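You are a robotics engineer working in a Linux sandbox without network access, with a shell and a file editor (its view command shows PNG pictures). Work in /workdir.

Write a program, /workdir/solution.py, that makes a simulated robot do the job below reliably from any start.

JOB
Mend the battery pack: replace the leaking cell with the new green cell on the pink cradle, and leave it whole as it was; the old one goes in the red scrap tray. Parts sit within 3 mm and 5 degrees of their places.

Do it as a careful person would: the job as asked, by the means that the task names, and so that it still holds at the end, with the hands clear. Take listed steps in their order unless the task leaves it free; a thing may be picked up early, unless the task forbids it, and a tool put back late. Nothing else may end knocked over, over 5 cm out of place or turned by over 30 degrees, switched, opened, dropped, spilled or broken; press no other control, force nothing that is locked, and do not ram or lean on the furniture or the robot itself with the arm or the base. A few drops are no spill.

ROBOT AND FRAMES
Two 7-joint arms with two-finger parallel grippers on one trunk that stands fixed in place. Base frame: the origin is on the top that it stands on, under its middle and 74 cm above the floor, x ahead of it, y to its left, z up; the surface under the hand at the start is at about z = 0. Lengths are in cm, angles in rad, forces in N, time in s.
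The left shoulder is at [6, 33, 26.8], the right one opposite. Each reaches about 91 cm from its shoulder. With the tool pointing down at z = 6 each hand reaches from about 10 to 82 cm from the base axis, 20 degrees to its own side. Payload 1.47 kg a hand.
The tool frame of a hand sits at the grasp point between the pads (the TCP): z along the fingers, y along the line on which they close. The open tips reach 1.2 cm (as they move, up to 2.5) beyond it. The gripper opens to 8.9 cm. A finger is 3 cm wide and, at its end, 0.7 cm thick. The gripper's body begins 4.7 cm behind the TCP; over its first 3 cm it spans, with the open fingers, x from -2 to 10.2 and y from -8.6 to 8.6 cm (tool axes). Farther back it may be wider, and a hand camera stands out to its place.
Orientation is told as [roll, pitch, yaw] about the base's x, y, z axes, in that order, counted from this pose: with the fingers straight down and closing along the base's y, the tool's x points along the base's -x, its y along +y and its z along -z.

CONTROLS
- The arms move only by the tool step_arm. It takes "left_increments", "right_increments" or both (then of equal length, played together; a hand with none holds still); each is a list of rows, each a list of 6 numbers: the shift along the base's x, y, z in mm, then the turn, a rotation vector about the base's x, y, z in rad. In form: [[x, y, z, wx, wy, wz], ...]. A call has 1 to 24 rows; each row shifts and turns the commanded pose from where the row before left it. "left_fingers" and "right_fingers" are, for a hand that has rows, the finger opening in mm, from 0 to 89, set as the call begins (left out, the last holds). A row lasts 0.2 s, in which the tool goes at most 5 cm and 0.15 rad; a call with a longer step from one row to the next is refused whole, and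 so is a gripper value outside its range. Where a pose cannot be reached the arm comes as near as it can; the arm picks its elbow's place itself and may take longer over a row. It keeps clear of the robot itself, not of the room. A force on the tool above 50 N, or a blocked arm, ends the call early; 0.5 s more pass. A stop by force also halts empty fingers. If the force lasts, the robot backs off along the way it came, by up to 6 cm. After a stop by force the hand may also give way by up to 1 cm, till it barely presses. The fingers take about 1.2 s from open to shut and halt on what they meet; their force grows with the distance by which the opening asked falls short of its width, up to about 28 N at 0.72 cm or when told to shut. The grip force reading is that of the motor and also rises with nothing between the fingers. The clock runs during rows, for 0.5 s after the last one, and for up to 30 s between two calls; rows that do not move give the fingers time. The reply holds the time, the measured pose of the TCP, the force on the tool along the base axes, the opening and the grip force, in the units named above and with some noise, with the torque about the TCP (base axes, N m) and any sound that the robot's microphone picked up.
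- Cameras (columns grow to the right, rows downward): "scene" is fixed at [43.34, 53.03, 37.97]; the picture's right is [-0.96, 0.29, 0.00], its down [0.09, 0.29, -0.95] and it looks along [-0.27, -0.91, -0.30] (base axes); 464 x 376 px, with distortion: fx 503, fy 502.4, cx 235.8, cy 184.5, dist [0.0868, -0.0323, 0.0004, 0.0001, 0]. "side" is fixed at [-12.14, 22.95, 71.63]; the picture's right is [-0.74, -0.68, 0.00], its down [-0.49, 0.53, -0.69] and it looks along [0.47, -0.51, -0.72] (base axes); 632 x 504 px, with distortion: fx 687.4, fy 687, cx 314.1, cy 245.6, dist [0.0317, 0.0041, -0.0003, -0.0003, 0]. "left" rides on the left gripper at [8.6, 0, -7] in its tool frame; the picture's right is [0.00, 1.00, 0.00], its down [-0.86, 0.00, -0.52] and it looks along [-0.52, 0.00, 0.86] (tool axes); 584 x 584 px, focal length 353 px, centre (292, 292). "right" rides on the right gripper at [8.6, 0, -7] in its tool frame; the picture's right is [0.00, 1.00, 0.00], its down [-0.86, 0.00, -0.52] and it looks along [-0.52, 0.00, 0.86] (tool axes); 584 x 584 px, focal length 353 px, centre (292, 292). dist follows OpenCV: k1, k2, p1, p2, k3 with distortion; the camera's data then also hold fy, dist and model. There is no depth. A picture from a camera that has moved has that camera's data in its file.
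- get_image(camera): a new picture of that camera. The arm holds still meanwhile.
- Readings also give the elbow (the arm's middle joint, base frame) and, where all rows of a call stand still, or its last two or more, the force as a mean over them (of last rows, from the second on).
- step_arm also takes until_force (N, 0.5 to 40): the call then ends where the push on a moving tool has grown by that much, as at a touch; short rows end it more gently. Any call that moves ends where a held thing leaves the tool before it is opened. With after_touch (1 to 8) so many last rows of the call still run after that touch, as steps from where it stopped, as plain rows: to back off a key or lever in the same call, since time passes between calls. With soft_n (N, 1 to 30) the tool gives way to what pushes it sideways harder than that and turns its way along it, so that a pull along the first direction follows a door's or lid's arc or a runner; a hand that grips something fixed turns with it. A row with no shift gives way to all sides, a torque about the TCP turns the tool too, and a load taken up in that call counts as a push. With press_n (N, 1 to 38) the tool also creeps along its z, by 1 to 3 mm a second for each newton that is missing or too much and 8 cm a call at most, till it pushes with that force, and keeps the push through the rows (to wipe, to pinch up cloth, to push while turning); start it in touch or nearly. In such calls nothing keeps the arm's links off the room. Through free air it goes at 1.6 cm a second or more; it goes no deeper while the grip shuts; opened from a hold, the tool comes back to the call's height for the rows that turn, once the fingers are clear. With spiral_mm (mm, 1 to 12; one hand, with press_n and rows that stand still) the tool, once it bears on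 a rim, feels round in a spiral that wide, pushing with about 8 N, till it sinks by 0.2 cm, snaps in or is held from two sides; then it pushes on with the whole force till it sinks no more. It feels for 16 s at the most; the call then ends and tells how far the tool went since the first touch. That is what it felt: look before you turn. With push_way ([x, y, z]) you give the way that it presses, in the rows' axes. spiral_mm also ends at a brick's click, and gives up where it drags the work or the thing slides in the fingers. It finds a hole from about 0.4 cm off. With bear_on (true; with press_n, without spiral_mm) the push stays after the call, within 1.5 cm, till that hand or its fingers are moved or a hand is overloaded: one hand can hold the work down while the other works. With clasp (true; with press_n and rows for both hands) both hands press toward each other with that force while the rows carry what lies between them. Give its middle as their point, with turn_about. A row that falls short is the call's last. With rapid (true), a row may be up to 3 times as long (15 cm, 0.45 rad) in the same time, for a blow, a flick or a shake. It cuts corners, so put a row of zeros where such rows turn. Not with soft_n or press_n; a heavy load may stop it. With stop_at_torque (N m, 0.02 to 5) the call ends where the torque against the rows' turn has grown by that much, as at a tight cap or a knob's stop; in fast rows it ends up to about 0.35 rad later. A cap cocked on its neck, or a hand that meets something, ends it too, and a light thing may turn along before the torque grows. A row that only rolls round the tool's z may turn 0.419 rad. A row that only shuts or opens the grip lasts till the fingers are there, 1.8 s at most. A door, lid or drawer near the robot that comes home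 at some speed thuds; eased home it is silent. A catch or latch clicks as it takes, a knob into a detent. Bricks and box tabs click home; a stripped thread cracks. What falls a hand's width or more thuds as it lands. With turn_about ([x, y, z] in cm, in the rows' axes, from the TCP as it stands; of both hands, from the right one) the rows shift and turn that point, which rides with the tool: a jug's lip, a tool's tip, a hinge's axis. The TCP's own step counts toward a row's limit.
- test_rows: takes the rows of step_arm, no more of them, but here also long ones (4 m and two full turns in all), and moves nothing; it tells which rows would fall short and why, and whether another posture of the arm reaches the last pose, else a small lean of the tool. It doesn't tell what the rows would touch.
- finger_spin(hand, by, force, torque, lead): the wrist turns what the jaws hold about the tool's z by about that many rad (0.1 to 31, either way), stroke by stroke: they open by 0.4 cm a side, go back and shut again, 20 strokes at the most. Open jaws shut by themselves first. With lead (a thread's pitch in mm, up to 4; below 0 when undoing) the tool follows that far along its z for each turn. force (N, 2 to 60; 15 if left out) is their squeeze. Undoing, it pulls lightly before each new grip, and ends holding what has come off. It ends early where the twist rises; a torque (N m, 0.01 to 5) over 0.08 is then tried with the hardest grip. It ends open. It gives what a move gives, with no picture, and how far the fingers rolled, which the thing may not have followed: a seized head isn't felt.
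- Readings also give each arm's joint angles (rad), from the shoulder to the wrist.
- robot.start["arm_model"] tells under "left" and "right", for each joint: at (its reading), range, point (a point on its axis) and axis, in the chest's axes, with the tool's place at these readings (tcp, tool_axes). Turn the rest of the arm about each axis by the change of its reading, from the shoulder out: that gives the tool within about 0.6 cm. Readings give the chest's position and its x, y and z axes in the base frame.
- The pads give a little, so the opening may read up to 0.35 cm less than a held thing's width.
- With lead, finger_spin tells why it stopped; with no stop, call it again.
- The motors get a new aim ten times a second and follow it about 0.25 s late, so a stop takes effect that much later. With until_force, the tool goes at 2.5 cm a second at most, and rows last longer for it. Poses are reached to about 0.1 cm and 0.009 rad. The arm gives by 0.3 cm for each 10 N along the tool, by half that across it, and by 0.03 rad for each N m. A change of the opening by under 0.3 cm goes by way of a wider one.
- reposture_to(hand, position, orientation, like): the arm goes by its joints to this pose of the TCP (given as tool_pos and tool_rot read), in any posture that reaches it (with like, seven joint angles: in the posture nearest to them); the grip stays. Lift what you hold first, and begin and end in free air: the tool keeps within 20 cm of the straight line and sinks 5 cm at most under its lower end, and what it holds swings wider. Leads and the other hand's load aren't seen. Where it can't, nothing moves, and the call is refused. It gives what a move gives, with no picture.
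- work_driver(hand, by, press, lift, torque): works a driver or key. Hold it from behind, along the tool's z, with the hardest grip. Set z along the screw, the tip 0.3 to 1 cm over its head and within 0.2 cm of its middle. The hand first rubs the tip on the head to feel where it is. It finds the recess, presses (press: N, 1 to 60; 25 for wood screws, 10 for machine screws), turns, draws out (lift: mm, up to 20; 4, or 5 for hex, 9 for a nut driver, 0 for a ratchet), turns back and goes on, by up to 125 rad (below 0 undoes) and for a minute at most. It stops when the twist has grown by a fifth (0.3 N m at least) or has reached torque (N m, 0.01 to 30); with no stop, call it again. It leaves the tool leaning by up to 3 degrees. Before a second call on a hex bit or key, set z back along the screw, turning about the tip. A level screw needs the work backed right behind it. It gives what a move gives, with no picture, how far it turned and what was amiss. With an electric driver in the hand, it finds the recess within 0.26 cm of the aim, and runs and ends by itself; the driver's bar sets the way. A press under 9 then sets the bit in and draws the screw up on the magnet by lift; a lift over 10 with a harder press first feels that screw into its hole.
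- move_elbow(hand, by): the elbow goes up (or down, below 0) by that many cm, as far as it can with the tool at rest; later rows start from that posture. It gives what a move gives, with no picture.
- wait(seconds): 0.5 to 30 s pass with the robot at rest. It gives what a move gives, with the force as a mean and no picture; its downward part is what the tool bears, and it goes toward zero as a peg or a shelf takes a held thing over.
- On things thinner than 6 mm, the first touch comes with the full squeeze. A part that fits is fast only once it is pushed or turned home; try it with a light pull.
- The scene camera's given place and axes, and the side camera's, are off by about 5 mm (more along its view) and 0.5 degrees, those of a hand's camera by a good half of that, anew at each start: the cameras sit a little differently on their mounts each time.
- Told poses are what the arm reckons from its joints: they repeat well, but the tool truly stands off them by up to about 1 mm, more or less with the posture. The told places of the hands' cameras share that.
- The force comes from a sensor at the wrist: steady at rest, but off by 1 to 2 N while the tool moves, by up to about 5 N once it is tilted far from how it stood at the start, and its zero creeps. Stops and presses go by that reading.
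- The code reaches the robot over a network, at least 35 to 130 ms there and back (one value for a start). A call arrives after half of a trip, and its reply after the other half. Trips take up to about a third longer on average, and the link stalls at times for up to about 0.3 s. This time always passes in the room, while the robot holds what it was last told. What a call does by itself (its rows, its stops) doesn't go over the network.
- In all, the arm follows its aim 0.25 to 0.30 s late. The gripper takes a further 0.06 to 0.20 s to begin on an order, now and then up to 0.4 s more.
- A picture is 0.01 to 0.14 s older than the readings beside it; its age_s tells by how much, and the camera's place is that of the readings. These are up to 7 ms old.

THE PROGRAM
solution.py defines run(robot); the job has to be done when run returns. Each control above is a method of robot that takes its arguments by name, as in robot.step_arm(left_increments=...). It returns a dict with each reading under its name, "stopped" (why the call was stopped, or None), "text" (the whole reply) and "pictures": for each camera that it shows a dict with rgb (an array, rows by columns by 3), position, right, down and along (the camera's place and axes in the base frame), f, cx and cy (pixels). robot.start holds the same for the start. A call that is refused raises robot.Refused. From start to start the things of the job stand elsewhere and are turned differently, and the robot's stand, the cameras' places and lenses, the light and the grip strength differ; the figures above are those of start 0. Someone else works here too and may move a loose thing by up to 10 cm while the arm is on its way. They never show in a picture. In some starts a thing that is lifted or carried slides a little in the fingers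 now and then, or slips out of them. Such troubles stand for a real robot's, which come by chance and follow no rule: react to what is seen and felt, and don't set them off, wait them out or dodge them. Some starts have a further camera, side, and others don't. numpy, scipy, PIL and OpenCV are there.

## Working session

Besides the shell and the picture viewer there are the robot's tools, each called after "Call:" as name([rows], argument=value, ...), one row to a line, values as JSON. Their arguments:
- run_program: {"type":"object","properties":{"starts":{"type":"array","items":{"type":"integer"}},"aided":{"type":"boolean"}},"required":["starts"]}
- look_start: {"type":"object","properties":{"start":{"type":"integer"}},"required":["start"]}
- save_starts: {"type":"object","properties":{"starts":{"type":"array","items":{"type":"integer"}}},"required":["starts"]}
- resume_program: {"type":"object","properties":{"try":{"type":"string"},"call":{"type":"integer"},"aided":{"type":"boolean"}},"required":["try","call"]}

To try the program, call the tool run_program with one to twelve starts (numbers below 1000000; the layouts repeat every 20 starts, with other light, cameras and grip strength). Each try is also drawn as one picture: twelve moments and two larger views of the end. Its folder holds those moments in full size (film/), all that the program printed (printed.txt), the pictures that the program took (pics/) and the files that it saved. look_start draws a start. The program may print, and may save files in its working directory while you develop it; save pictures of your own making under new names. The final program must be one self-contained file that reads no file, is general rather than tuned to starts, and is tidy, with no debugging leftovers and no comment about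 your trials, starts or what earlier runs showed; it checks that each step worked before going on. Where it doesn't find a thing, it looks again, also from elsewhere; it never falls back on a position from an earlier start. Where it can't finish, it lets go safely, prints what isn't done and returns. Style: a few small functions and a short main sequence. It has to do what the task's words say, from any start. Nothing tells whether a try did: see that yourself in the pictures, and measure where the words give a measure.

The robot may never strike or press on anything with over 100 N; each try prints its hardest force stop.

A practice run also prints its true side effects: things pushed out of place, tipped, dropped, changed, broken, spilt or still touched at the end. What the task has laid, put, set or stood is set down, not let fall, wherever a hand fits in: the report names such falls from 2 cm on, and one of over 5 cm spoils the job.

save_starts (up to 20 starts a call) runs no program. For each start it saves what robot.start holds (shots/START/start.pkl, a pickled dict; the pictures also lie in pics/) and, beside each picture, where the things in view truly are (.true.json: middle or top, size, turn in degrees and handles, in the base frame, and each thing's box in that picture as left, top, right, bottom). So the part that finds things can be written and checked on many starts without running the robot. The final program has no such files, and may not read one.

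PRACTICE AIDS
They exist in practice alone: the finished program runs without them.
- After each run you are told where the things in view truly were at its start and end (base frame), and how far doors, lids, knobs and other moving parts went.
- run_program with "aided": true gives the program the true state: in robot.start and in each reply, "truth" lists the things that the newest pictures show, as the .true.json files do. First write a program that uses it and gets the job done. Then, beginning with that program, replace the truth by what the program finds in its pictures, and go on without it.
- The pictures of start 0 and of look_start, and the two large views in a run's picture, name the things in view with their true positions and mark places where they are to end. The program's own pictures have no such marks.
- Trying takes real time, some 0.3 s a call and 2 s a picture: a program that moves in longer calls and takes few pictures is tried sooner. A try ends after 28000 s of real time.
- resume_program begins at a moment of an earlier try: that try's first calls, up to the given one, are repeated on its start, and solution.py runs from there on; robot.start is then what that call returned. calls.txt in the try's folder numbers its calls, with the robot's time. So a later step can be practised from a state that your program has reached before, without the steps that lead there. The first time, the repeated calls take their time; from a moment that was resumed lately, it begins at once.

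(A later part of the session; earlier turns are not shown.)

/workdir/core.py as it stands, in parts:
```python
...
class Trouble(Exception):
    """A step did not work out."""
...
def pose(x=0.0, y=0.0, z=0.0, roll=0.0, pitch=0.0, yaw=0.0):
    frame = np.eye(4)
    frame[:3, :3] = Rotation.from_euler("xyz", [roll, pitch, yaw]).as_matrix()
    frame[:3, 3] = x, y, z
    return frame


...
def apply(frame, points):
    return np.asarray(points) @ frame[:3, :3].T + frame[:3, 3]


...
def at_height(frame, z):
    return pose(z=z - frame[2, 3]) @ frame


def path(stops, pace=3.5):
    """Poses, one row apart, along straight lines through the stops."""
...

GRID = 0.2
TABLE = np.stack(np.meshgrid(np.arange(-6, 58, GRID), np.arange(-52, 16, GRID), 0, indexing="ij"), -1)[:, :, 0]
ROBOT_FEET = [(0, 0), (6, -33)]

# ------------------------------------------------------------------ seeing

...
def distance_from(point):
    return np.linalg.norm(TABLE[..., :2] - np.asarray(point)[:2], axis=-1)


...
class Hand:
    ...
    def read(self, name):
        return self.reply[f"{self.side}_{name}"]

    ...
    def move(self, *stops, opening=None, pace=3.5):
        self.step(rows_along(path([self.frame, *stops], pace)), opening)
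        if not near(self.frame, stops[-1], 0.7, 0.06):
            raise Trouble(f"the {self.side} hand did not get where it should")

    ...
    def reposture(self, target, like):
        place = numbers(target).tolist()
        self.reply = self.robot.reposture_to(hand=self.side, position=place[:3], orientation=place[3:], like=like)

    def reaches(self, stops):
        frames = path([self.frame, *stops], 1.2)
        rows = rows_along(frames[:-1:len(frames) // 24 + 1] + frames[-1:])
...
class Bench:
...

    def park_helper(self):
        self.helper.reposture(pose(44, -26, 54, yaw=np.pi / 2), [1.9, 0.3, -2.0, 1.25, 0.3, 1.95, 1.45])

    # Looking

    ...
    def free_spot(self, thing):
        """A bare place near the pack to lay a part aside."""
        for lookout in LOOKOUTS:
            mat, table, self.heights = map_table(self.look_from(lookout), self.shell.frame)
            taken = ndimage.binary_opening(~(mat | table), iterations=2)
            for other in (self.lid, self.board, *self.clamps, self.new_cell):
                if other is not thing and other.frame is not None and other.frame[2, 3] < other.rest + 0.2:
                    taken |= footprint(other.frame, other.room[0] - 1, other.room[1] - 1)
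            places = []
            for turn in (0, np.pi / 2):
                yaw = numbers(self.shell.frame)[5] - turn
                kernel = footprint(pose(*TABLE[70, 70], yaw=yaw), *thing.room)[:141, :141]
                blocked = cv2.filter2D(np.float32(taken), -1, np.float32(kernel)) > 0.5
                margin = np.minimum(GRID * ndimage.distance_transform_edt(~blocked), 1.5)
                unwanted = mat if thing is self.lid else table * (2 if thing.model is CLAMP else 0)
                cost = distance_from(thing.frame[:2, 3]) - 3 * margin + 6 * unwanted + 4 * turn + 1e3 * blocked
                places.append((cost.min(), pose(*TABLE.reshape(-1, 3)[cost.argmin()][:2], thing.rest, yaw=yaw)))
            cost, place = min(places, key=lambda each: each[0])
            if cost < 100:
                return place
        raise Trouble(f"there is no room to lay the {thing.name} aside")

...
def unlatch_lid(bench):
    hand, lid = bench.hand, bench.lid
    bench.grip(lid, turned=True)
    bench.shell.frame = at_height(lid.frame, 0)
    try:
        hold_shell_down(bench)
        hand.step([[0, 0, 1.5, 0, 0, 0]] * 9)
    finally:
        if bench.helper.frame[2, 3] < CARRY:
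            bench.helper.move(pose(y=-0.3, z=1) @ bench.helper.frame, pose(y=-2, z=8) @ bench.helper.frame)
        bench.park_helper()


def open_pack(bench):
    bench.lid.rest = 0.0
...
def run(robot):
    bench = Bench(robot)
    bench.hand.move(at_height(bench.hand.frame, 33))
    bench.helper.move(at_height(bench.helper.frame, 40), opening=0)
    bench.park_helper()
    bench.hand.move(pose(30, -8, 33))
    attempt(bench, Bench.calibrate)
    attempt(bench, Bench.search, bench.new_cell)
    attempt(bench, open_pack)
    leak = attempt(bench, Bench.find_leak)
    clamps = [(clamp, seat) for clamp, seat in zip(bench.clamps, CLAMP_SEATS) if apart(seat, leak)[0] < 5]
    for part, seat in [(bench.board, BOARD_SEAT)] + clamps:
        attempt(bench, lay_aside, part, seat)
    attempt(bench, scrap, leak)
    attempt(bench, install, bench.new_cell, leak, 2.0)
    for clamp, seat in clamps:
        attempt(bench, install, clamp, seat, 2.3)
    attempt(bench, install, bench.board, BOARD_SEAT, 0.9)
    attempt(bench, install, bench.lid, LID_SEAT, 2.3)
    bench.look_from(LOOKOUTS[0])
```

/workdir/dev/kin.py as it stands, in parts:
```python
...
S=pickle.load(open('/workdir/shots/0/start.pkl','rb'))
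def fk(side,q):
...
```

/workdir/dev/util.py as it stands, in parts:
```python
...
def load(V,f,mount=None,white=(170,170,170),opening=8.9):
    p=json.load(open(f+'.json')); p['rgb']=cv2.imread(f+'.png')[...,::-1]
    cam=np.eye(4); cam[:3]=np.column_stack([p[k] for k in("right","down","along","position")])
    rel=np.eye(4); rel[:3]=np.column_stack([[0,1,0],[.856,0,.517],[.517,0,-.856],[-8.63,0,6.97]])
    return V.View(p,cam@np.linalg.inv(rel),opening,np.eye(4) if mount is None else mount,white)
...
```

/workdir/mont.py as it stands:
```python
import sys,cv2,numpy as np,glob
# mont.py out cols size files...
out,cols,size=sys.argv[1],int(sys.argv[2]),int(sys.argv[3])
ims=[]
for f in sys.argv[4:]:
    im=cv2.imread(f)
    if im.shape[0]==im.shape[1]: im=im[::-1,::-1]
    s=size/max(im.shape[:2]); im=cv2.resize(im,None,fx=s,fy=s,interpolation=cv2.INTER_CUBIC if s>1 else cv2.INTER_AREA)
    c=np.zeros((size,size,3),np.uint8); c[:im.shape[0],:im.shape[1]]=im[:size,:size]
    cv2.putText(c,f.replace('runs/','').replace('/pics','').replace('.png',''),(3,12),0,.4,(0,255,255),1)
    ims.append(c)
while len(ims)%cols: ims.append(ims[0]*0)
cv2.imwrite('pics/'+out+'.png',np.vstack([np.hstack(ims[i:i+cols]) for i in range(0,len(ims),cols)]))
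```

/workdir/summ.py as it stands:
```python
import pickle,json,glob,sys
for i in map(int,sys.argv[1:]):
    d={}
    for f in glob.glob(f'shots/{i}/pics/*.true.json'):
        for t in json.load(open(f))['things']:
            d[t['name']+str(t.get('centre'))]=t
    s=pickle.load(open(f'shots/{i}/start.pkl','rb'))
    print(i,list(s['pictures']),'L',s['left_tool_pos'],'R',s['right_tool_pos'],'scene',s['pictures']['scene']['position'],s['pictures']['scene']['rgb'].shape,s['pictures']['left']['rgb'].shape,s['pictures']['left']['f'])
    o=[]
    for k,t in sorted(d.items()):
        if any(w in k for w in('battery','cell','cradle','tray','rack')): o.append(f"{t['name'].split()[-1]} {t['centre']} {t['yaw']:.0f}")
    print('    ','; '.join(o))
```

```bash
cd /workdir && ls runs/009_start0 runs/009_start0/film; head -8 runs/009_start0/calls.txt | cut -c1-300; cat dev/kin.py; cat runs/009_start0/printed.txt | tail; tail -5 runs/009_start0/log.txt; python3 summ.py 0
```

```text
runs/009_start0:
calls.txt
film
film.png
fits.pkl
log.txt
pics
printed.txt
solution.py
views.pkl

runs/009_start0/film:
00_0s.png
01_17s.png
02_28s.png
03_45s.png
04_57s.png
05_74s.png
06_90s.png
07_111s.png
08_126s.png
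09_154s.png
10_173s.png
11_193s.png
1 0.9 s step_arm
2 2.6 s step_arm
3 5.3 s reposture_to
4 6.6 s step_arm
5 6.7 s test_rows
6 11.3 s step_arm
7 12.2 s step_arm
8 12.3 s get_image
import numpy as np,pickle
from scipy.spatial.transform import Rotation as Rot
from scipy.optimize import least_squares
S=pickle.load(open('/workdir/shots/0/start.pkl','rb'))
def fk(side,q):
    m=S['arm_model'][side]; R=np.eye(3); t=np.zeros(3); pts=[]
    for p,a,d in zip(np.array(m['point']),np.array(m['axis']),np.array(q)-m['at']):
        pts.append(R@p+t)
        r=Rot.from_rotvec(a/np.linalg.norm(a)*d).as_matrix()
        t=t+R@(p-r@p); R=R@r
    pts.append(R@m['tcp']+t)
    return np.array(pts)+[0,0,26.8],R@np.array(m['tool_axes']).T
Setback: there is no clear way for the hand
Setback: there is no clear way for the hand
Setback: there is no clear way for the hand
EXC t_down
    self.travel(at_height(goal @ np.linalg.inv(self.in_hand), CARRY))
    ~~~~~~~~~~~^^^^^^^^^^^^^^^^^^^^^^^^^^^^^^^^^^^^^^^^^^^^^^^^^^^^^^
  File "solution.py", line 382, in travel
    raise Trouble("there is no clear way for the hand")
<run_path>.Trouble: there is no clear way for the hand

  File "solution.py", line 382, in travel
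    raise Trouble("there is no clear way for the hand")
<run_path>.Trouble: there is no clear way for the hand

135   193 real 357.5510821342468 cpu 3.536008095
0 ['scene', 'right', 'left', 'side'] L [39.0, -4.02, 32.99] R [37.4, -36.19, 23.48] scene [43.34 53.03 37.97] (376, 464, 3) (584, 584, 3) 353.1
     leaflet [56.3, -23.2, 13.3] -87; lid [28.3, -11.0, 2.2] -90; shell [28.3, -12.3, 1.5] -90; cell [14.9, -15.3, 0.9] -109; rack [37.3, 20.4, 0.9] -90; cradle [28.3, 6.2, 0.5] 0; tray [29.8, -33.2, 1.1] 0
```

```bash
cd /workdir && python3 mont.py a 2 700 runs/009_start0/film/00_0s.png runs/009_start0/film/01_17s.png runs/009_start0/film/05_74s.png runs/009_start0/film/07_111s.png; python3 -c "
import sys; sys.path.insert(0,'dev')
from kin import *
np.set_printoptions(precision=1,suppress=True)
for q in ([-1.393, -1.089, 0.925, 2.445, 0.785, 1.559, 2.285],[-0.04, -0.41, -0.197, 1.58, 0.225, 2.103, 2.194],[1.71, 0.271, -1.908, 1.133, 0.295, 2.082, 1.51],[2.288, 0.761, -2.059, 2.658, 0.661, 1.354, 1.248]):
    print(q); print(fk('right',q)[0].T)
print(S['arm_model']['right'])
"
```

```text
[-1.393, -1.089, 0.925, 2.445, 0.785, 1.559, 2.285]
[[  6.    6.    1.4   5.8  32.5  32.5  37.4  37.4]
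 [-33.  -33.   -7.4  -8.1 -30.4 -30.4 -36.2 -36.2]
 [ 26.8  26.8  40.4  43.2  48.2  48.2  38.5  23.5]]
[-0.04, -0.41, -0.197, 1.58, 0.225, 2.103, 2.194]
[[  6.    6.   -5.7  -1.   26.6  26.6  33.3  32.1]
 [-33.  -33.  -32.5 -33.7 -41.6 -41.6 -39.5 -35.1]
 [ 26.8  26.8  53.7  55.7  76.   76.   65.8  51.6]]
[1.71, 0.271, -1.908, 1.133, 0.295, 2.082, 1.51]
[[  6.    6.    4.9  10.1  36.4  36.4  44.   44. ]
 [-33.  -33.  -25.2 -26.2 -25.6 -25.6 -26.1 -26. ]
 [ 26.8  26.8  55.   55.5  78.7  78.7  69.   54. ]]
[2.288, 0.761, -2.059, 2.658, 0.661, 1.354, 1.248]
[[  6.    6.   -7.3  -2.6  29.7  29.7  33.6  29. ]
 [-33.  -33.  -17.8 -16.1 -22.6 -22.6 -25.  -25. ]
 [ 26.8  26.8  48.   49.7  37.7  37.7  26.3  12. ]]
{'at': [-1.39347, -1.08874, 0.92485, 2.44538, 0.7854, 1.55893, 2.28499], 'range': [[-3.05433, 3.05433], [-2.02458, 2.05949], [-3.05433, 3.05433], [-0.05236, 3.15905], [-3.05433, 3.05433], [-1.65806, 3.10669], [-3.05433, 3.05433]], 'point': [[6.0, -33.0, 0.0], [6.0, -33.0, 0.0], [1.42, -7.45, 13.59], [5.81, -8.15, 16.39], [32.45, -30.47, 21.39], [32.45, -30.47, 21.39], [37.41, -36.2, 11.68]], 'axis': [[0.0, 0.0, 1.0], [0.9843, 0.1764, 0.0], [-0.1563, 0.8721, 0.4637], [0.5272, 0.4706, -0.7075], [0.6555, -0.755, -0.0138], [0.7551, 0.6556, -0.0006], [-0.0017, 0.001, -1.0]], 'slides': [False, False, False, False, False, False, False], 'tcp': [37.39, -36.19, -3.3], 'tool_axes': [[-1.0, -0.0007, 0.0017], [-0.0007, 1.0, 0.001], [-0.0017, 0.001, -1.0]]}
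```

View /workdir/pics/a.png

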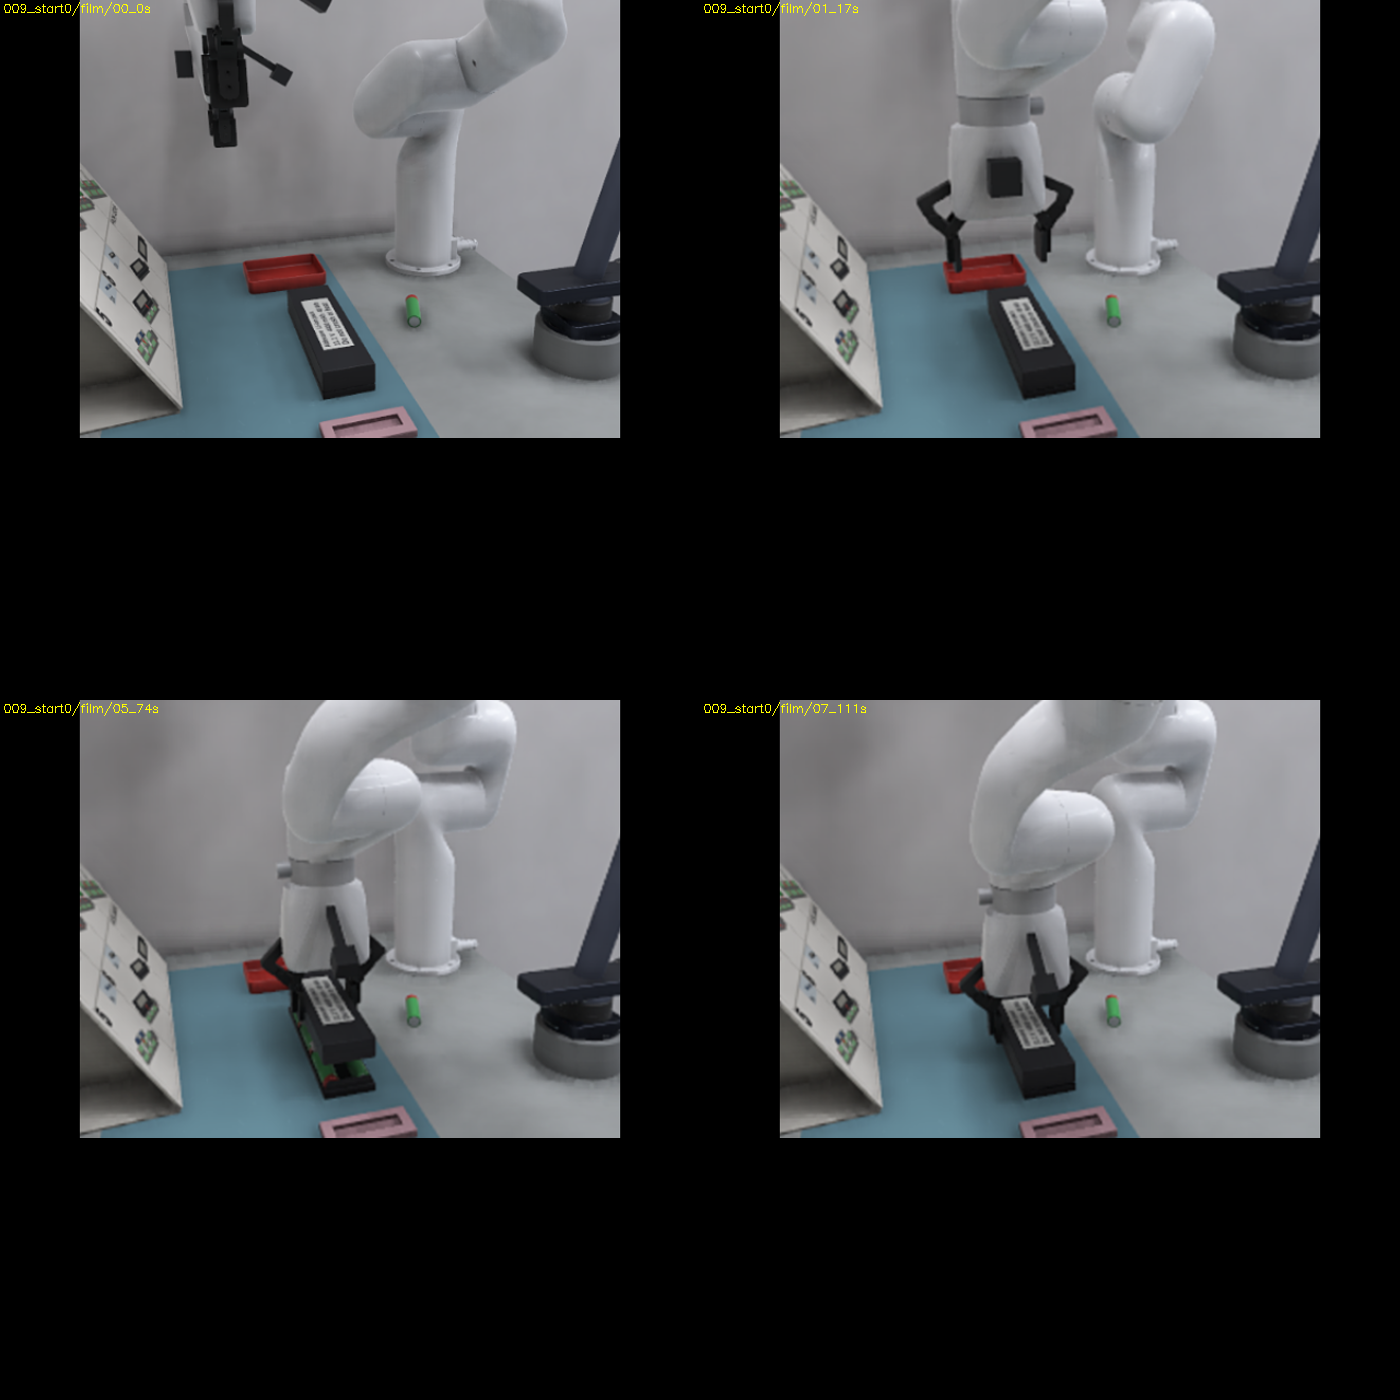

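```bash
cd /workdir && python3 -c "
import sys; sys.path.insert(0,'dev')
from kin import *
np.set_printoptions(precision=2,suppress=True,linewidth=200)
for s in range(20):
    T=pickle.load(open(f'shots/{s}/start.pkl','rb'))
    print(s,'R',np.array(T['right_tool_pos']).round(0),np.array(T['right_joint angles']),'L',np.array(T['left_tool_pos']).round(0),np.array(T['left_joint angles']))
"
```

```text
0 R [ 37. -36.  23.] [-1.39 -1.09  0.93  2.44  0.79  1.56  2.29] L [39. -4. 33.] [ 0.76  0.06  0.08  1.68 -0.01  1.4  -2.29]
1 R [ 38. -46.  34.] [-1.05 -0.53  0.5   2.13  0.25  1.49  2.51] L [46. -4. 21.] [ 0.6   0.26  0.16  1.76 -0.04  1.13 -2.37]
2 R [ 46. -40.  29.] [-1.05 -0.34  0.76  2.11  0.24  1.29  2.75] L [52. -1. 26.] [ 0.35  0.33  0.35  1.54 -0.12  1.29 -2.43]
3 R [ 36. -44.  25.] [-1.13 -0.68  0.64  2.44  0.4   1.3   2.41] L [39. -7. 32.] [ 0.81  0.13  0.09  1.61 -0.01  1.4  -2.24]
4 R [ 36. -40.  32.] [-0.88 -0.67  0.47  2.3   0.28  1.46  2.6 ] L [39. -5. 32.] [ 0.76  0.07  0.1   1.7  -0.01  1.37 -2.28]
5 R [ 37. -38.  34.] [-0.86 -0.64  0.49  2.21  0.29  1.51  2.67] L [46. -1. 26.] [ 0.48  0.17  0.23  1.74 -0.04  1.24 -2.42]
6 R [ 26. -38.  27.] [-0.97 -1.13  0.44  2.64  0.4   1.59  2.38] L [46. -3. 27.] [ 0.68  0.21  0.06  1.65 -0.01  1.28 -2.4 ]
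7 R [ 39. -45.  35.] [-1.09 -0.52  0.55  2.11  0.27  1.49  2.52] L [46. -1. 28.] [ 0.43  0.16  0.29  1.69 -0.05  1.29 -2.41]
8 R [ 30. -35.  27.] [-1.11 -1.15  0.62  2.54  0.56  1.65  2.36] L [46. -8. 27.] [ 0.72  0.32  0.1   1.5  -0.04  1.32 -2.32]
9 R [ 34. -43.  25.] [-1.08 -0.77  0.57  2.5   0.4   1.34  2.39] L [38. -7. 34.] [ 0.83  0.14  0.07  1.54 -0.01  1.46 -2.24]
10 R [ 34. -45.  35.] [-0.92 -0.65  0.36  2.23  0.22  1.53  2.5 ] L [46. -0. 31.] [ 0.49  0.16  0.23  1.61 -0.04  1.38 -2.42]
11 R [ 26. -38.  24.] [-0.94 -1.14  0.46  2.71  0.42  1.53  2.39] L [46. -6. 22.] [ 0.57  0.31  0.24  1.69 -0.08  1.15 -2.31]
12 R [ 29. -40.  34.] [-1.03 -0.95  0.41  2.37  0.34  1.67  2.4 ] L [46.  0. 32.] [ 0.43  0.14  0.27  1.63 -0.04  1.38 -2.44]
13 R [ 25. -39.  25.] [-0.94 -1.15  0.41  2.7   0.38  1.56  2.37] L [46. -8. 28.] [ 0.72  0.33  0.1   1.47 -0.03  1.35 -2.32]
14 R [ 32. -45.  33.] [-1.03 -0.73  0.4   2.31  0.27  1.52  2.41] L [39. -3. 33.] [ 0.76  0.04  0.08  1.71 -0.    1.39 -2.3 ]
15 R [ 36. -40.  33.] [-0.93 -0.69  0.49  2.26  0.31  1.52  2.59] L [39. -3. 31.] [ 0.76  0.04  0.08  1.75 -0.    1.35 -2.3 ]
16 R [ 28. -37.  24.] [-0.94 -1.12  0.52  2.69  0.46  1.52  2.42] L [46. -4. 25.] [ 0.63  0.24  0.12  1.7  -0.03  1.21 -2.38]
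17 R [ 27. -37.  31.] [-1.   -1.08  0.44  2.5   0.39  1.67  2.4 ] L [39. -6. 29.] [ 0.77  0.1   0.1   1.76 -0.01  1.28 -2.26]
18 R [ 31. -34.  30.] [-1.15 -1.12  0.64  2.44  0.57  1.7   2.39] L [39. -3. 30.] [ 0.76  0.03  0.07  1.81 -0.    1.3  -2.31]
19 R [ 30. -35.  27.] [-1.08 -1.13  0.63  2.55  0.56  1.62  2.4 ] L [39. -4. 33.] [ 0.62  0.05  0.22  1.69 -0.01  1.41 -2.29]
```

```bash
cd /workdir && cat > dev/rpath.py <<'E'
import sys; sys.path.insert(0,'dev')
from kin import *
np.set_printoptions(precision=2,suppress=True,linewidth=200)
R0=np.diag([-1,1,-1.])
def ik(side,p,rpy,like,w=0.02):
    Rt=Rot.from_euler('xyz',rpy).as_matrix()@R0
    def e(q):
        P,R=fk(side,q); return np.r_[P[-1]-p,30*Rot.from_matrix(R@Rt.T).as_rotvec(),w*(q-like)]
    return least_squares(e,np.array(like,float)).x
def sweep(a,b):
    P=np.array([fk('right',np.array(a)*(1-s)+np.array(b)*s)[0] for s in np.linspace(0,1,30)])
    return 'min y %.1f max y %.1f max x %.1f min x %.1f minz %.1f'%(P[:,2:,1].min(),P[:,2:,1].max(),P[:,2:,0].max(),P[:,2:,0].min(),P[:,2:,2].min())
if __name__=='__main__':
    B=ik('right',(42,-25,54),(0,0,np.pi/2),[2.1,0.24,-2.15,1.23,0.22,2.06,1.54]); A=B+[-np.pi,-2*B[1],np.pi,0,0,0,0]
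    print(A,B,sweep(A,B))
    for s in range(20):
        T=pickle.load(open(f'shots/{s}/start.pkl','rb')); q=T['right_joint angles']
        q1=ik('right',(34,-29,38),(0,0,0),q)
        print(s,sweep(q,A),'|',q1,sweep(q1,A))
    for px,py in((18.3,-16),(23.3,-11),(23.3,-16),(28.3,-16),(28.3,-11)):
        tip=np.array([px,py-12.9,1.7]); lean=np.clip((34-np.linalg.norm(tip[:2]-(6,-33)))/32,0,.7)
        p=tip+Rot.from_euler('xyz',[lean,0,np.pi/2]).apply([0,0,2.5])+[0,-1,8]
        q=ik('right',p,(lean,0,np.pi/2),[1.9, 0.35, -1.8, 2.75, 0.45, 1.3, 1.35]); print(px,py,q,sweep(B,q))
E
python3 dev/rpath.py
```

```text
[-1.06 -0.24  0.98  1.21  0.23  2.06  1.58] [ 2.08  0.24 -2.17  1.21  0.23  2.06  1.58] min y -36.3 max y -25.0 max x 48.4 min x 1.8 minz 48.7
0 min y -36.2 max y -7.4 max x 43.6 min x -0.1 minz 23.5 | [-1.3  -1.1   0.66  2.1   0.63  1.96  2.45] min y -29.0 max y -7.9 max x 42.0 min x -1.3 minz 38.0
1 min y -45.8 max y -20.1 max x 44.0 min x -1.4 minz 34.5 | [-0.87 -0.85  0.56  2.14  0.42  1.75  2.75] min y -29.0 max y -16.2 max x 42.0 min x -8.2 minz 38.0
2 min y -40.3 max y -24.5 max x 47.9 min x 1.2 minz 28.8 | [-0.79 -0.81  0.53  2.14  0.38  1.73  2.8 ] min y -29.0 max y -17.9 max x 42.0 min x -9.0 minz 38.0
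3 min y -44.0 max y -16.3 max x 44.8 min x -1.8 minz 25.3 | [-0.96 -0.9   0.6   2.13  0.47  1.79  2.69] min y -29.0 max y -14.2 max x 42.0 min x -7.0 minz 38.0
4 min y -40.3 max y -19.0 max x 43.4 min x -5.5 minz 31.5 | [-0.78 -0.81  0.53  2.14  0.38  1.73  2.8 ] min y -29.0 max y -18.0 max x 42.0 min x -9.1 minz 38.0
5 min y -38.1 max y -19.6 max x 43.2 min x -5.4 minz 33.8 | [-0.77 -0.81  0.52  2.14  0.37  1.72  2.81] min y -29.0 max y -18.3 max x 42.0 min x -9.2 minz 38.0
6 min y -38.2 max y -11.1 max x 42.2 min x -9.0 minz 26.7 | [-1.03 -0.93  0.62  2.12  0.5   1.82  2.64] min y -29.0 max y -12.9 max x 42.0 min x -6.1 minz 38.0
7 min y -45.2 max y -20.0 max x 44.3 min x -0.8 minz 34.5 | [-0.89 -0.86  0.57  2.13  0.43  1.76  2.74] min y -29.0 max y -15.8 max x 42.0 min x -8.0 minz 38.0
8 min y -35.2 max y -9.0 max x 42.2 min x -5.8 minz 27.3 | [-1.17 -1.01  0.64  2.11  0.56  1.88  2.55] min y -29.0 max y -10.2 max x 42.0 min x -3.8 minz 38.0
9 min y -43.1 max y -15.0 max x 44.0 min x -3.6 minz 25.4 | [-0.97 -0.9   0.6   2.13  0.47  1.79  2.69] min y -29.0 max y -14.2 max x 42.0 min x -7.0 minz 38.0
10 min y -44.6 max y -18.9 max x 43.0 min x -4.7 minz 34.5 | [-0.81 -0.82  0.54  2.14  0.39  1.73  2.79] min y -29.0 max y -17.5 max x 42.0 min x -8.9 minz 38.0
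11 min y -38.1 max y -11.6 max x 42.2 min x -9.8 minz 24.4 | [-1.   -0.91  0.61  2.13  0.48  1.8   2.66] min y -29.0 max y -13.5 max x 42.0 min x -6.5 minz 38.0
12 min y -39.7 max y -12.5 max x 42.2 min x -6.3 minz 33.7 | [-1.02 -0.92  0.61  2.12  0.49  1.81  2.65] min y -29.0 max y -13.2 max x 42.0 min x -6.3 minz 38.0
13 min y -38.7 max y -11.5 max x 42.2 min x -9.8 minz 25.3 | [-1.   -0.91  0.61  2.13  0.48  1.8   2.66] min y -29.0 max y -13.5 max x 42.0 min x -6.5 minz 38.0
14 min y -45.1 max y -16.3 max x 43.0 min x -4.1 minz 32.9 | [-0.91 -0.87  0.58  2.13  0.44  1.77  2.72] min y -29.0 max y -15.3 max x 42.0 min x -7.7 minz 38.0
15 min y -39.5 max y -18.0 max x 43.1 min x -5.2 minz 33.2 | [-0.84 -0.83  0.55  2.14  0.41  1.74  2.77] min y -29.0 max y -16.9 max x 42.0 min x -8.5 minz 38.0
16 min y -37.2 max y -11.7 max x 42.3 min x -9.6 minz 24.1 | [-1.   -0.92  0.61  2.13  0.49  1.81  2.66] min y -29.0 max y -13.4 max x 42.0 min x -6.5 minz 38.0
17 min y -37.4 max y -11.3 max x 42.1 min x -8.0 minz 30.7 | [-1.04 -0.94  0.62  2.12  0.5   1.82  2.64] min y -29.0 max y -12.7 max x 42.0 min x -5.9 minz 38.0
18 min y -34.1 max y -9.0 max x 42.1 min x -4.9 minz 29.7 | [-1.18 -1.02  0.65  2.11  0.57  1.89  2.54] min y -29.0 max y -10.0 max x 42.0 min x -3.5 minz 38.0
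19 min y -34.8 max y -9.7 max x 42.2 min x -6.5 minz 26.7 | [-1.13 -0.99  0.64  2.11  0.55  1.86  2.57] min y -29.0 max y -10.9 max x 42.0 min x -4.4 minz 38.0
18.3 -16 [ 2.23  0.69 -2.1   2.75  0.45  1.54  1.18] min y -29.9 max y -17.1 max x 44.0 min x -5.4 minz 11.7
23.3 -11 [ 2.36  0.75 -2.1   2.7   0.61  1.46  1.28] min y -27.2 max y -17.1 max x 43.5 min x -8.2 minz 11.9
23.3 -16 [ 2.21  0.68 -2.11  2.7   0.49  1.44  1.18] min y -29.9 max y -17.1 max x 44.4 min x -5.0 minz 11.9
28.3 -16 [ 2.19  0.67 -2.11  2.66  0.53  1.31  1.17] min y -29.9 max y -17.2 max x 45.0 min x -4.5 minz 12.0
28.3 -11 [ 2.32  0.72 -2.09  2.66  0.63  1.33  1.28] min y -27.2 max y -17.1 max x 44.1 min x -7.3 minz 12.1
```

```bash
cd /workdir && python3 - <<'E'
import re
s=open('core.py').read()
s=s.replace('''    def park_helper(self):
        self.helper.reposture(pose(44, -26, 54, yaw=np.pi / 2), [1.9, 0.3, -2.0, 1.25, 0.3, 1.95, 1.45])

''','')
s=s.replace('''        bench.park_helper()


def open''','''        bench.helper.reposture(PARK, SHOULDER_BACK)


def open''')
s=s.replace('''    bench.hand.move(at_height(bench.hand.frame, 33))
    bench.helper.move(at_height(bench.helper.frame, 40), opening=0)
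    bench.park_helper()
    bench.hand.move(pose(30, -8, 33))
''','''    bench.hand.move(at_height(bench.hand.frame, 33), pose(32, -2, 33))
    bench.helper.move(pose(34, -29, 38), opening=0)
    for posture in (SHOULDER_AHEAD, SHOULDER_BACK):
        bench.helper.reposture(PARK, posture)
''')
s=s.replace('''GRID = 0.2
''','''# The right arm waits with its shoulder turned back, out of the left arm's way, and its forearm off the wall.
PARK = pose(42, -25, 54, yaw=np.pi / 2)
SHOULDER_AHEAD = [-1.06, -0.24, 0.98, 1.21, 0.23, 2.06, 1.58]
SHOULDER_BACK = [2.08, 0.24, -2.17, 1.21, 0.23, 2.06, 1.58]
REACHING_DOWN = [2.25, 0.7, -2.1, 2.7, 0.55, 1.4, 1.22]

GRID = 0.2
''')
s=s.replace("[1.9, 0.35, -1.8, 2.75, 0.45, 1.3, 1.35]","REACHING_DOWN")
s=s.replace('''orientation=place[3:], like=like)
''','''orientation=place[3:], like=like)
        if self.reply["stopped"]:
            raise Trouble(f"the {self.side} arm is blocked")
''')
s=s.replace('''            places = []
            for turn in (0, np.pi / 2):''','''            cramped = distance_from(LEFT_SHOULDER) > 64
            for foot in ROBOT_FEET:
                cramped |= distance_from(foot) < 16
            places = []
            for turn in (0, np.pi / 2):''')
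s=s.replace("4 * turn + 1e3 * blocked","4 * turn + 1e3 * (blocked | cramped)")
s=s.replace("ROBOT_FEET = [(0, 0), (6, -33)]\n","ROBOT_FEET = [(0, 0), (6, -33)]\nLEFT_SHOULDER = (6, 33)\n")
open('core.py','w').write(s)
E
cat core.py dev/tail.py > solution.py
```

```text
(no output)
```

Call:
run_program(starts=[0,9,11], aided=true)

```text
start 0: the program ran to its end; ended at 315 s after 301 calls; force stops 0; side effects: bp clamp1 is still touched; picture: runs/010_start0/film.png
truly, at the start (base frame, cm): green cell middle [14.9, -15.3, 0.9], turned -109.0 degrees; battery pack lid middle [28.3, -11.0, 2.2], turned -90.0 degrees; scrap top [29.8, -33.2, 0.4], turned 0.0 degrees; red scrap tray middle [29.8, -33.2, 1.1], turned 0.0 degrees; battery leaflet middle [56.3, -23.2, 13.3], turned -87.0 degrees; battery pack shell middle [28.3, -12.3, 1.5], turned -90.0 degrees; pink cradle middle [28.3, 6.2, 0.5], turned 0.0 degrees; copier memory module middle [44.3, 15.9, 2.3], turned -90.0 degrees; black power module middle [34.8, 17.4, 2.7], turned -90.0 degrees; knurled thumb nut middle [27.8, 15.2, 2.4], turned 90.0 degrees; copier memory module middle [44.3, 19.9, 2.3], turned -90.0 degrees; parts rack middle [37.3, 20.4, 0.9], turned -90.0 degrees; knurled thumb nut middle [27.8, 20.7, 2.4], turned 90.0 degrees; gold heat sink middle [34.8, 24.4, 2.8], turned -90.0 degrees; square case fan middle [44.3, 24.9, 3.4], turned -90.0 degrees
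truly, at the end (base frame, cm): green cell middle [26.8, -3.7, 1.2], turned -90.0 degrees; green cell middle [26.7, -10.6, 1.2], turned -90.0 degrees; green cell middle [26.8, -17.5, 1.2], turned -90.0 degrees; green cell middle [30.2, -3.7, 1.2], turned 90.0 degrees; green cell middle [30.2, -10.6, 1.2], turned 90.0 degrees; green cell middle [30.2, -17.5, 1.2], turned 90.0 degrees; white cell clamp middle [36.3, -1.8, 0.7], turned -90.0 degrees; white cell clamp middle [37.8, -19.6, 3.5], turned -88.0 degrees; blue guard board middle [35.5, -10.9, 0.3], turned -90.0 degrees; battery pack lid middle [19.7, 0.0, 1.3], turned -90.0 degrees; leaking cell middle [29.8, -33.4, 1.3], turned 0.0 degrees; scrap top [29.8, -33.2, 0.4], turned 0.0 degrees; battery pack shell middle [28.4, -11.9, 1.5], turned -90.0 degrees; red scrap tray middle [29.8, -33.2, 1.1], turned 0.0 degrees; battery leaflet middle [56.3, -23.2, 13.3], turned -87.0 degrees; pink cradle middle [28.3, 6.2, 0.5], turned 0.0 degrees
Setback: the left hand did not get where it should
EXC n.py", line 686, in g
    r = f(*a, **k)
  File "solution.py", line 324, in settle
    self.move(target)
    ~~~~~~~~~^^^^^^^^
  File "solution.py", line 319, in move
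    raise Trouble(f"the {self.side} hand did not get where it should")
<run_path>.Trouble: the left hand did not get where it should

start 9: the program ran to its end; ended at 164 s after 135 calls; force stops 0; side effects: none; picture: runs/010_start9/film.png
truly, at the start (base frame, cm): green cell middle [8.8, -9.9, 0.9], turned 23.0 degrees; battery pack lid middle [18.3, -16.0, 2.2], turned -90.0 degrees; scrap top [19.8, -38.2, 0.4], turned 0.0 degrees; red scrap tray middle [19.8, -38.2, 1.1], turned 0.0 degrees; battery leaflet middle [44.7, -22.0, 13.3], turned -74.0 degrees; copier memory module middle [34.3, 10.9, 2.3], turned -90.0 degrees; battery pack shell middle [18.3, -17.3, 1.5], turned -90.0 degrees; copier memory module middle [34.3, 14.9, 2.3], turned -90.0 degrees; black power module middle [24.8, 12.4, 2.7], turned -90.0 degrees; pink cradle middle [18.3, 1.2, 0.5], turned 0.0 degrees; square case fan middle [34.3, 19.9, 3.4], turned -90.0 degrees; knurled thumb nut middle [17.8, 10.2, 2.4], turned 90.0 degrees; parts rack middle [27.3, 15.4, 0.9], turned -90.0 degrees; gold heat sink middle [24.8, 19.4, 2.8], turned -90.0 degrees; knurled thumb nut middle [17.8, 15.7, 2.4], turned 90.0 degrees
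truly, at the end (base frame, cm): green cell middle [16.6, -9.1, 1.2], turned -90.0 degrees; green cell middle [8.8, -9.9, 0.9], turned 23.0 degrees; green cell middle [16.6, -22.9, 1.2], turned -90.0 degrees; green cell middle [20.1, -9.1, 1.2], turned 90.0 degrees; green cell middle [20.0, -16.0, 1.2], turned 90.0 degrees; green cell middle [20.1, -22.9, 1.2], turned 90.0 degrees; white cell clamp middle [18.3, -19.5, 1.8], turned -90.0 degrees; blue guard board middle [18.3, -16.1, 2.8], turned -90.0 degrees; battery pack lid middle [25.9, -18.2, 1.3], turned -90.0 degrees; leaking cell middle [16.6, -16.0, 1.2], turned -90.0 degrees; scrap top [19.8, -38.2, 0.4], turned 0.0 degrees; battery pack shell middle [18.3, -17.3, 1.5], turned -90.0 degrees; pink cradle middle [18.3, 1.2, 0.5], turned 0.0 degrees; red scrap tray middle [19.8, -38.2, 1.1], turned 0.0 degrees; battery leaflet middle [44.7, -22.0, 13.3], turned -74.0 degrees; knurled thumb nut middle [17.8, 10.2, 2.4], turned 90.0 degrees
Setback: there is no clear way for the hand
Setback: there is no clear way for the hand
Setback: there is no clear way for the hand
EXC t_down
    self.travel(at_height(goal @ np.linalg.inv(self.in_hand), CARRY))
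    ~~~~~~~~~~~^^^^^^^^^^^^^^^^^^^^^^^^^^^^^^^^^^^^^^^^^^^^^^^^^^^^^^
  File "solution.py", line 391, in travel
    raise Trouble("there is no clear way for the hand")
<run_path>.Trouble: there is no clear way for the hand

start 11: the program ran to its end; ended at 439 s after 410 calls; force stops 0; side effects: none; picture: runs/010_start11/film.png
truly, at the start (base frame, cm): green cell middle [38.6, -11.9, 0.9], turned -177.0 degrees; battery pack lid middle [28.3, -16.0, 2.2], turned -90.0 degrees; scrap top [18.6, -20.7, 0.4], turned 92.0 degrees; battery leaflet middle [60.0, -17.2, 13.3], turned -94.0 degrees; copier memory module middle [44.3, 10.9, 2.3], turned -90.0 degrees; copier memory module middle [44.3, 14.9, 2.3], turned -90.0 degrees; pink cradle middle [28.3, 1.2, 0.5], turned 0.0 degrees; black power module middle [34.8, 12.4, 2.7], turned -90.0 degrees; battery pack shell middle [28.3, -17.3, 1.5], turned -90.0 degrees; red scrap tray middle [18.6, -20.7, 1.1], turned 92.0 degrees; knurled thumb nut middle [27.8, 10.2, 2.4], turned 90.0 degrees; parts rack middle [37.3, 15.4, 0.9], turned -90.0 degrees; gold heat sink middle [34.8, 19.4, 2.8], turned -90.0 degrees; knurled thumb nut middle [27.8, 15.7, 2.4], turned 90.0 degrees; purple boot stick middle [27.8, 20.4, 3.3], turned -90.0 degrees
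truly, at the end (base frame, cm): green cell middle [26.6, -9.0, 1.2], turned -91.0 degrees; green cell middle [38.2, -12.2, 0.9], turned -177.0 degrees; green cell middle [26.4, -22.8, 1.2], turned -90.0 degrees; green cell middle [30.0, -9.0, 1.2], turned 89.0 degrees; green cell middle [30.0, -15.9, 1.2], turned 89.0 degrees; green cell middle [29.9, -22.8, 1.2], turned 89.0 degrees; white cell clamp middle [36.2, -4.2, 0.7], turned 179.0 degrees; white cell clamp middle [43.5, -19.0, 0.7], turned -90.0 degrees; blue guard board middle [35.9, -22.8, 0.3], turned -90.0 degrees; battery pack lid middle [18.2, -0.8, 1.3], turned -90.0 degrees; leaking cell middle [18.6, -20.7, 1.3], turned -90.0 degrees; scrap top [18.6, -20.7, 0.4], turned 92.0 degrees; battery pack shell middle [28.1, -17.2, 1.5], turned -91.0 degrees; pink cradle middle [28.3, 1.2, 0.5], turned 0.0 degrees; battery leaflet middle [60.0, -17.2, 13.3], turned -94.0 degrees; red scrap tray middle [18.6, -20.7, 1.1], turned 92.0 degrees
Setback: the new cell does not go into its place
Setback: the new cell does not go into its place
Setback: the new cell does not go into its place
EXC ile "solution.py", line 686, in g
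    r = f(*a, **k)
  File "solution.py", line 639, in attempt
    return step(bench, *arguments)
  File "solution.py", line 630, in install
    raise Trouble(f"the {thing.name} does not go into its place")
<run_path>.Trouble: the new cell does not go into its place
```

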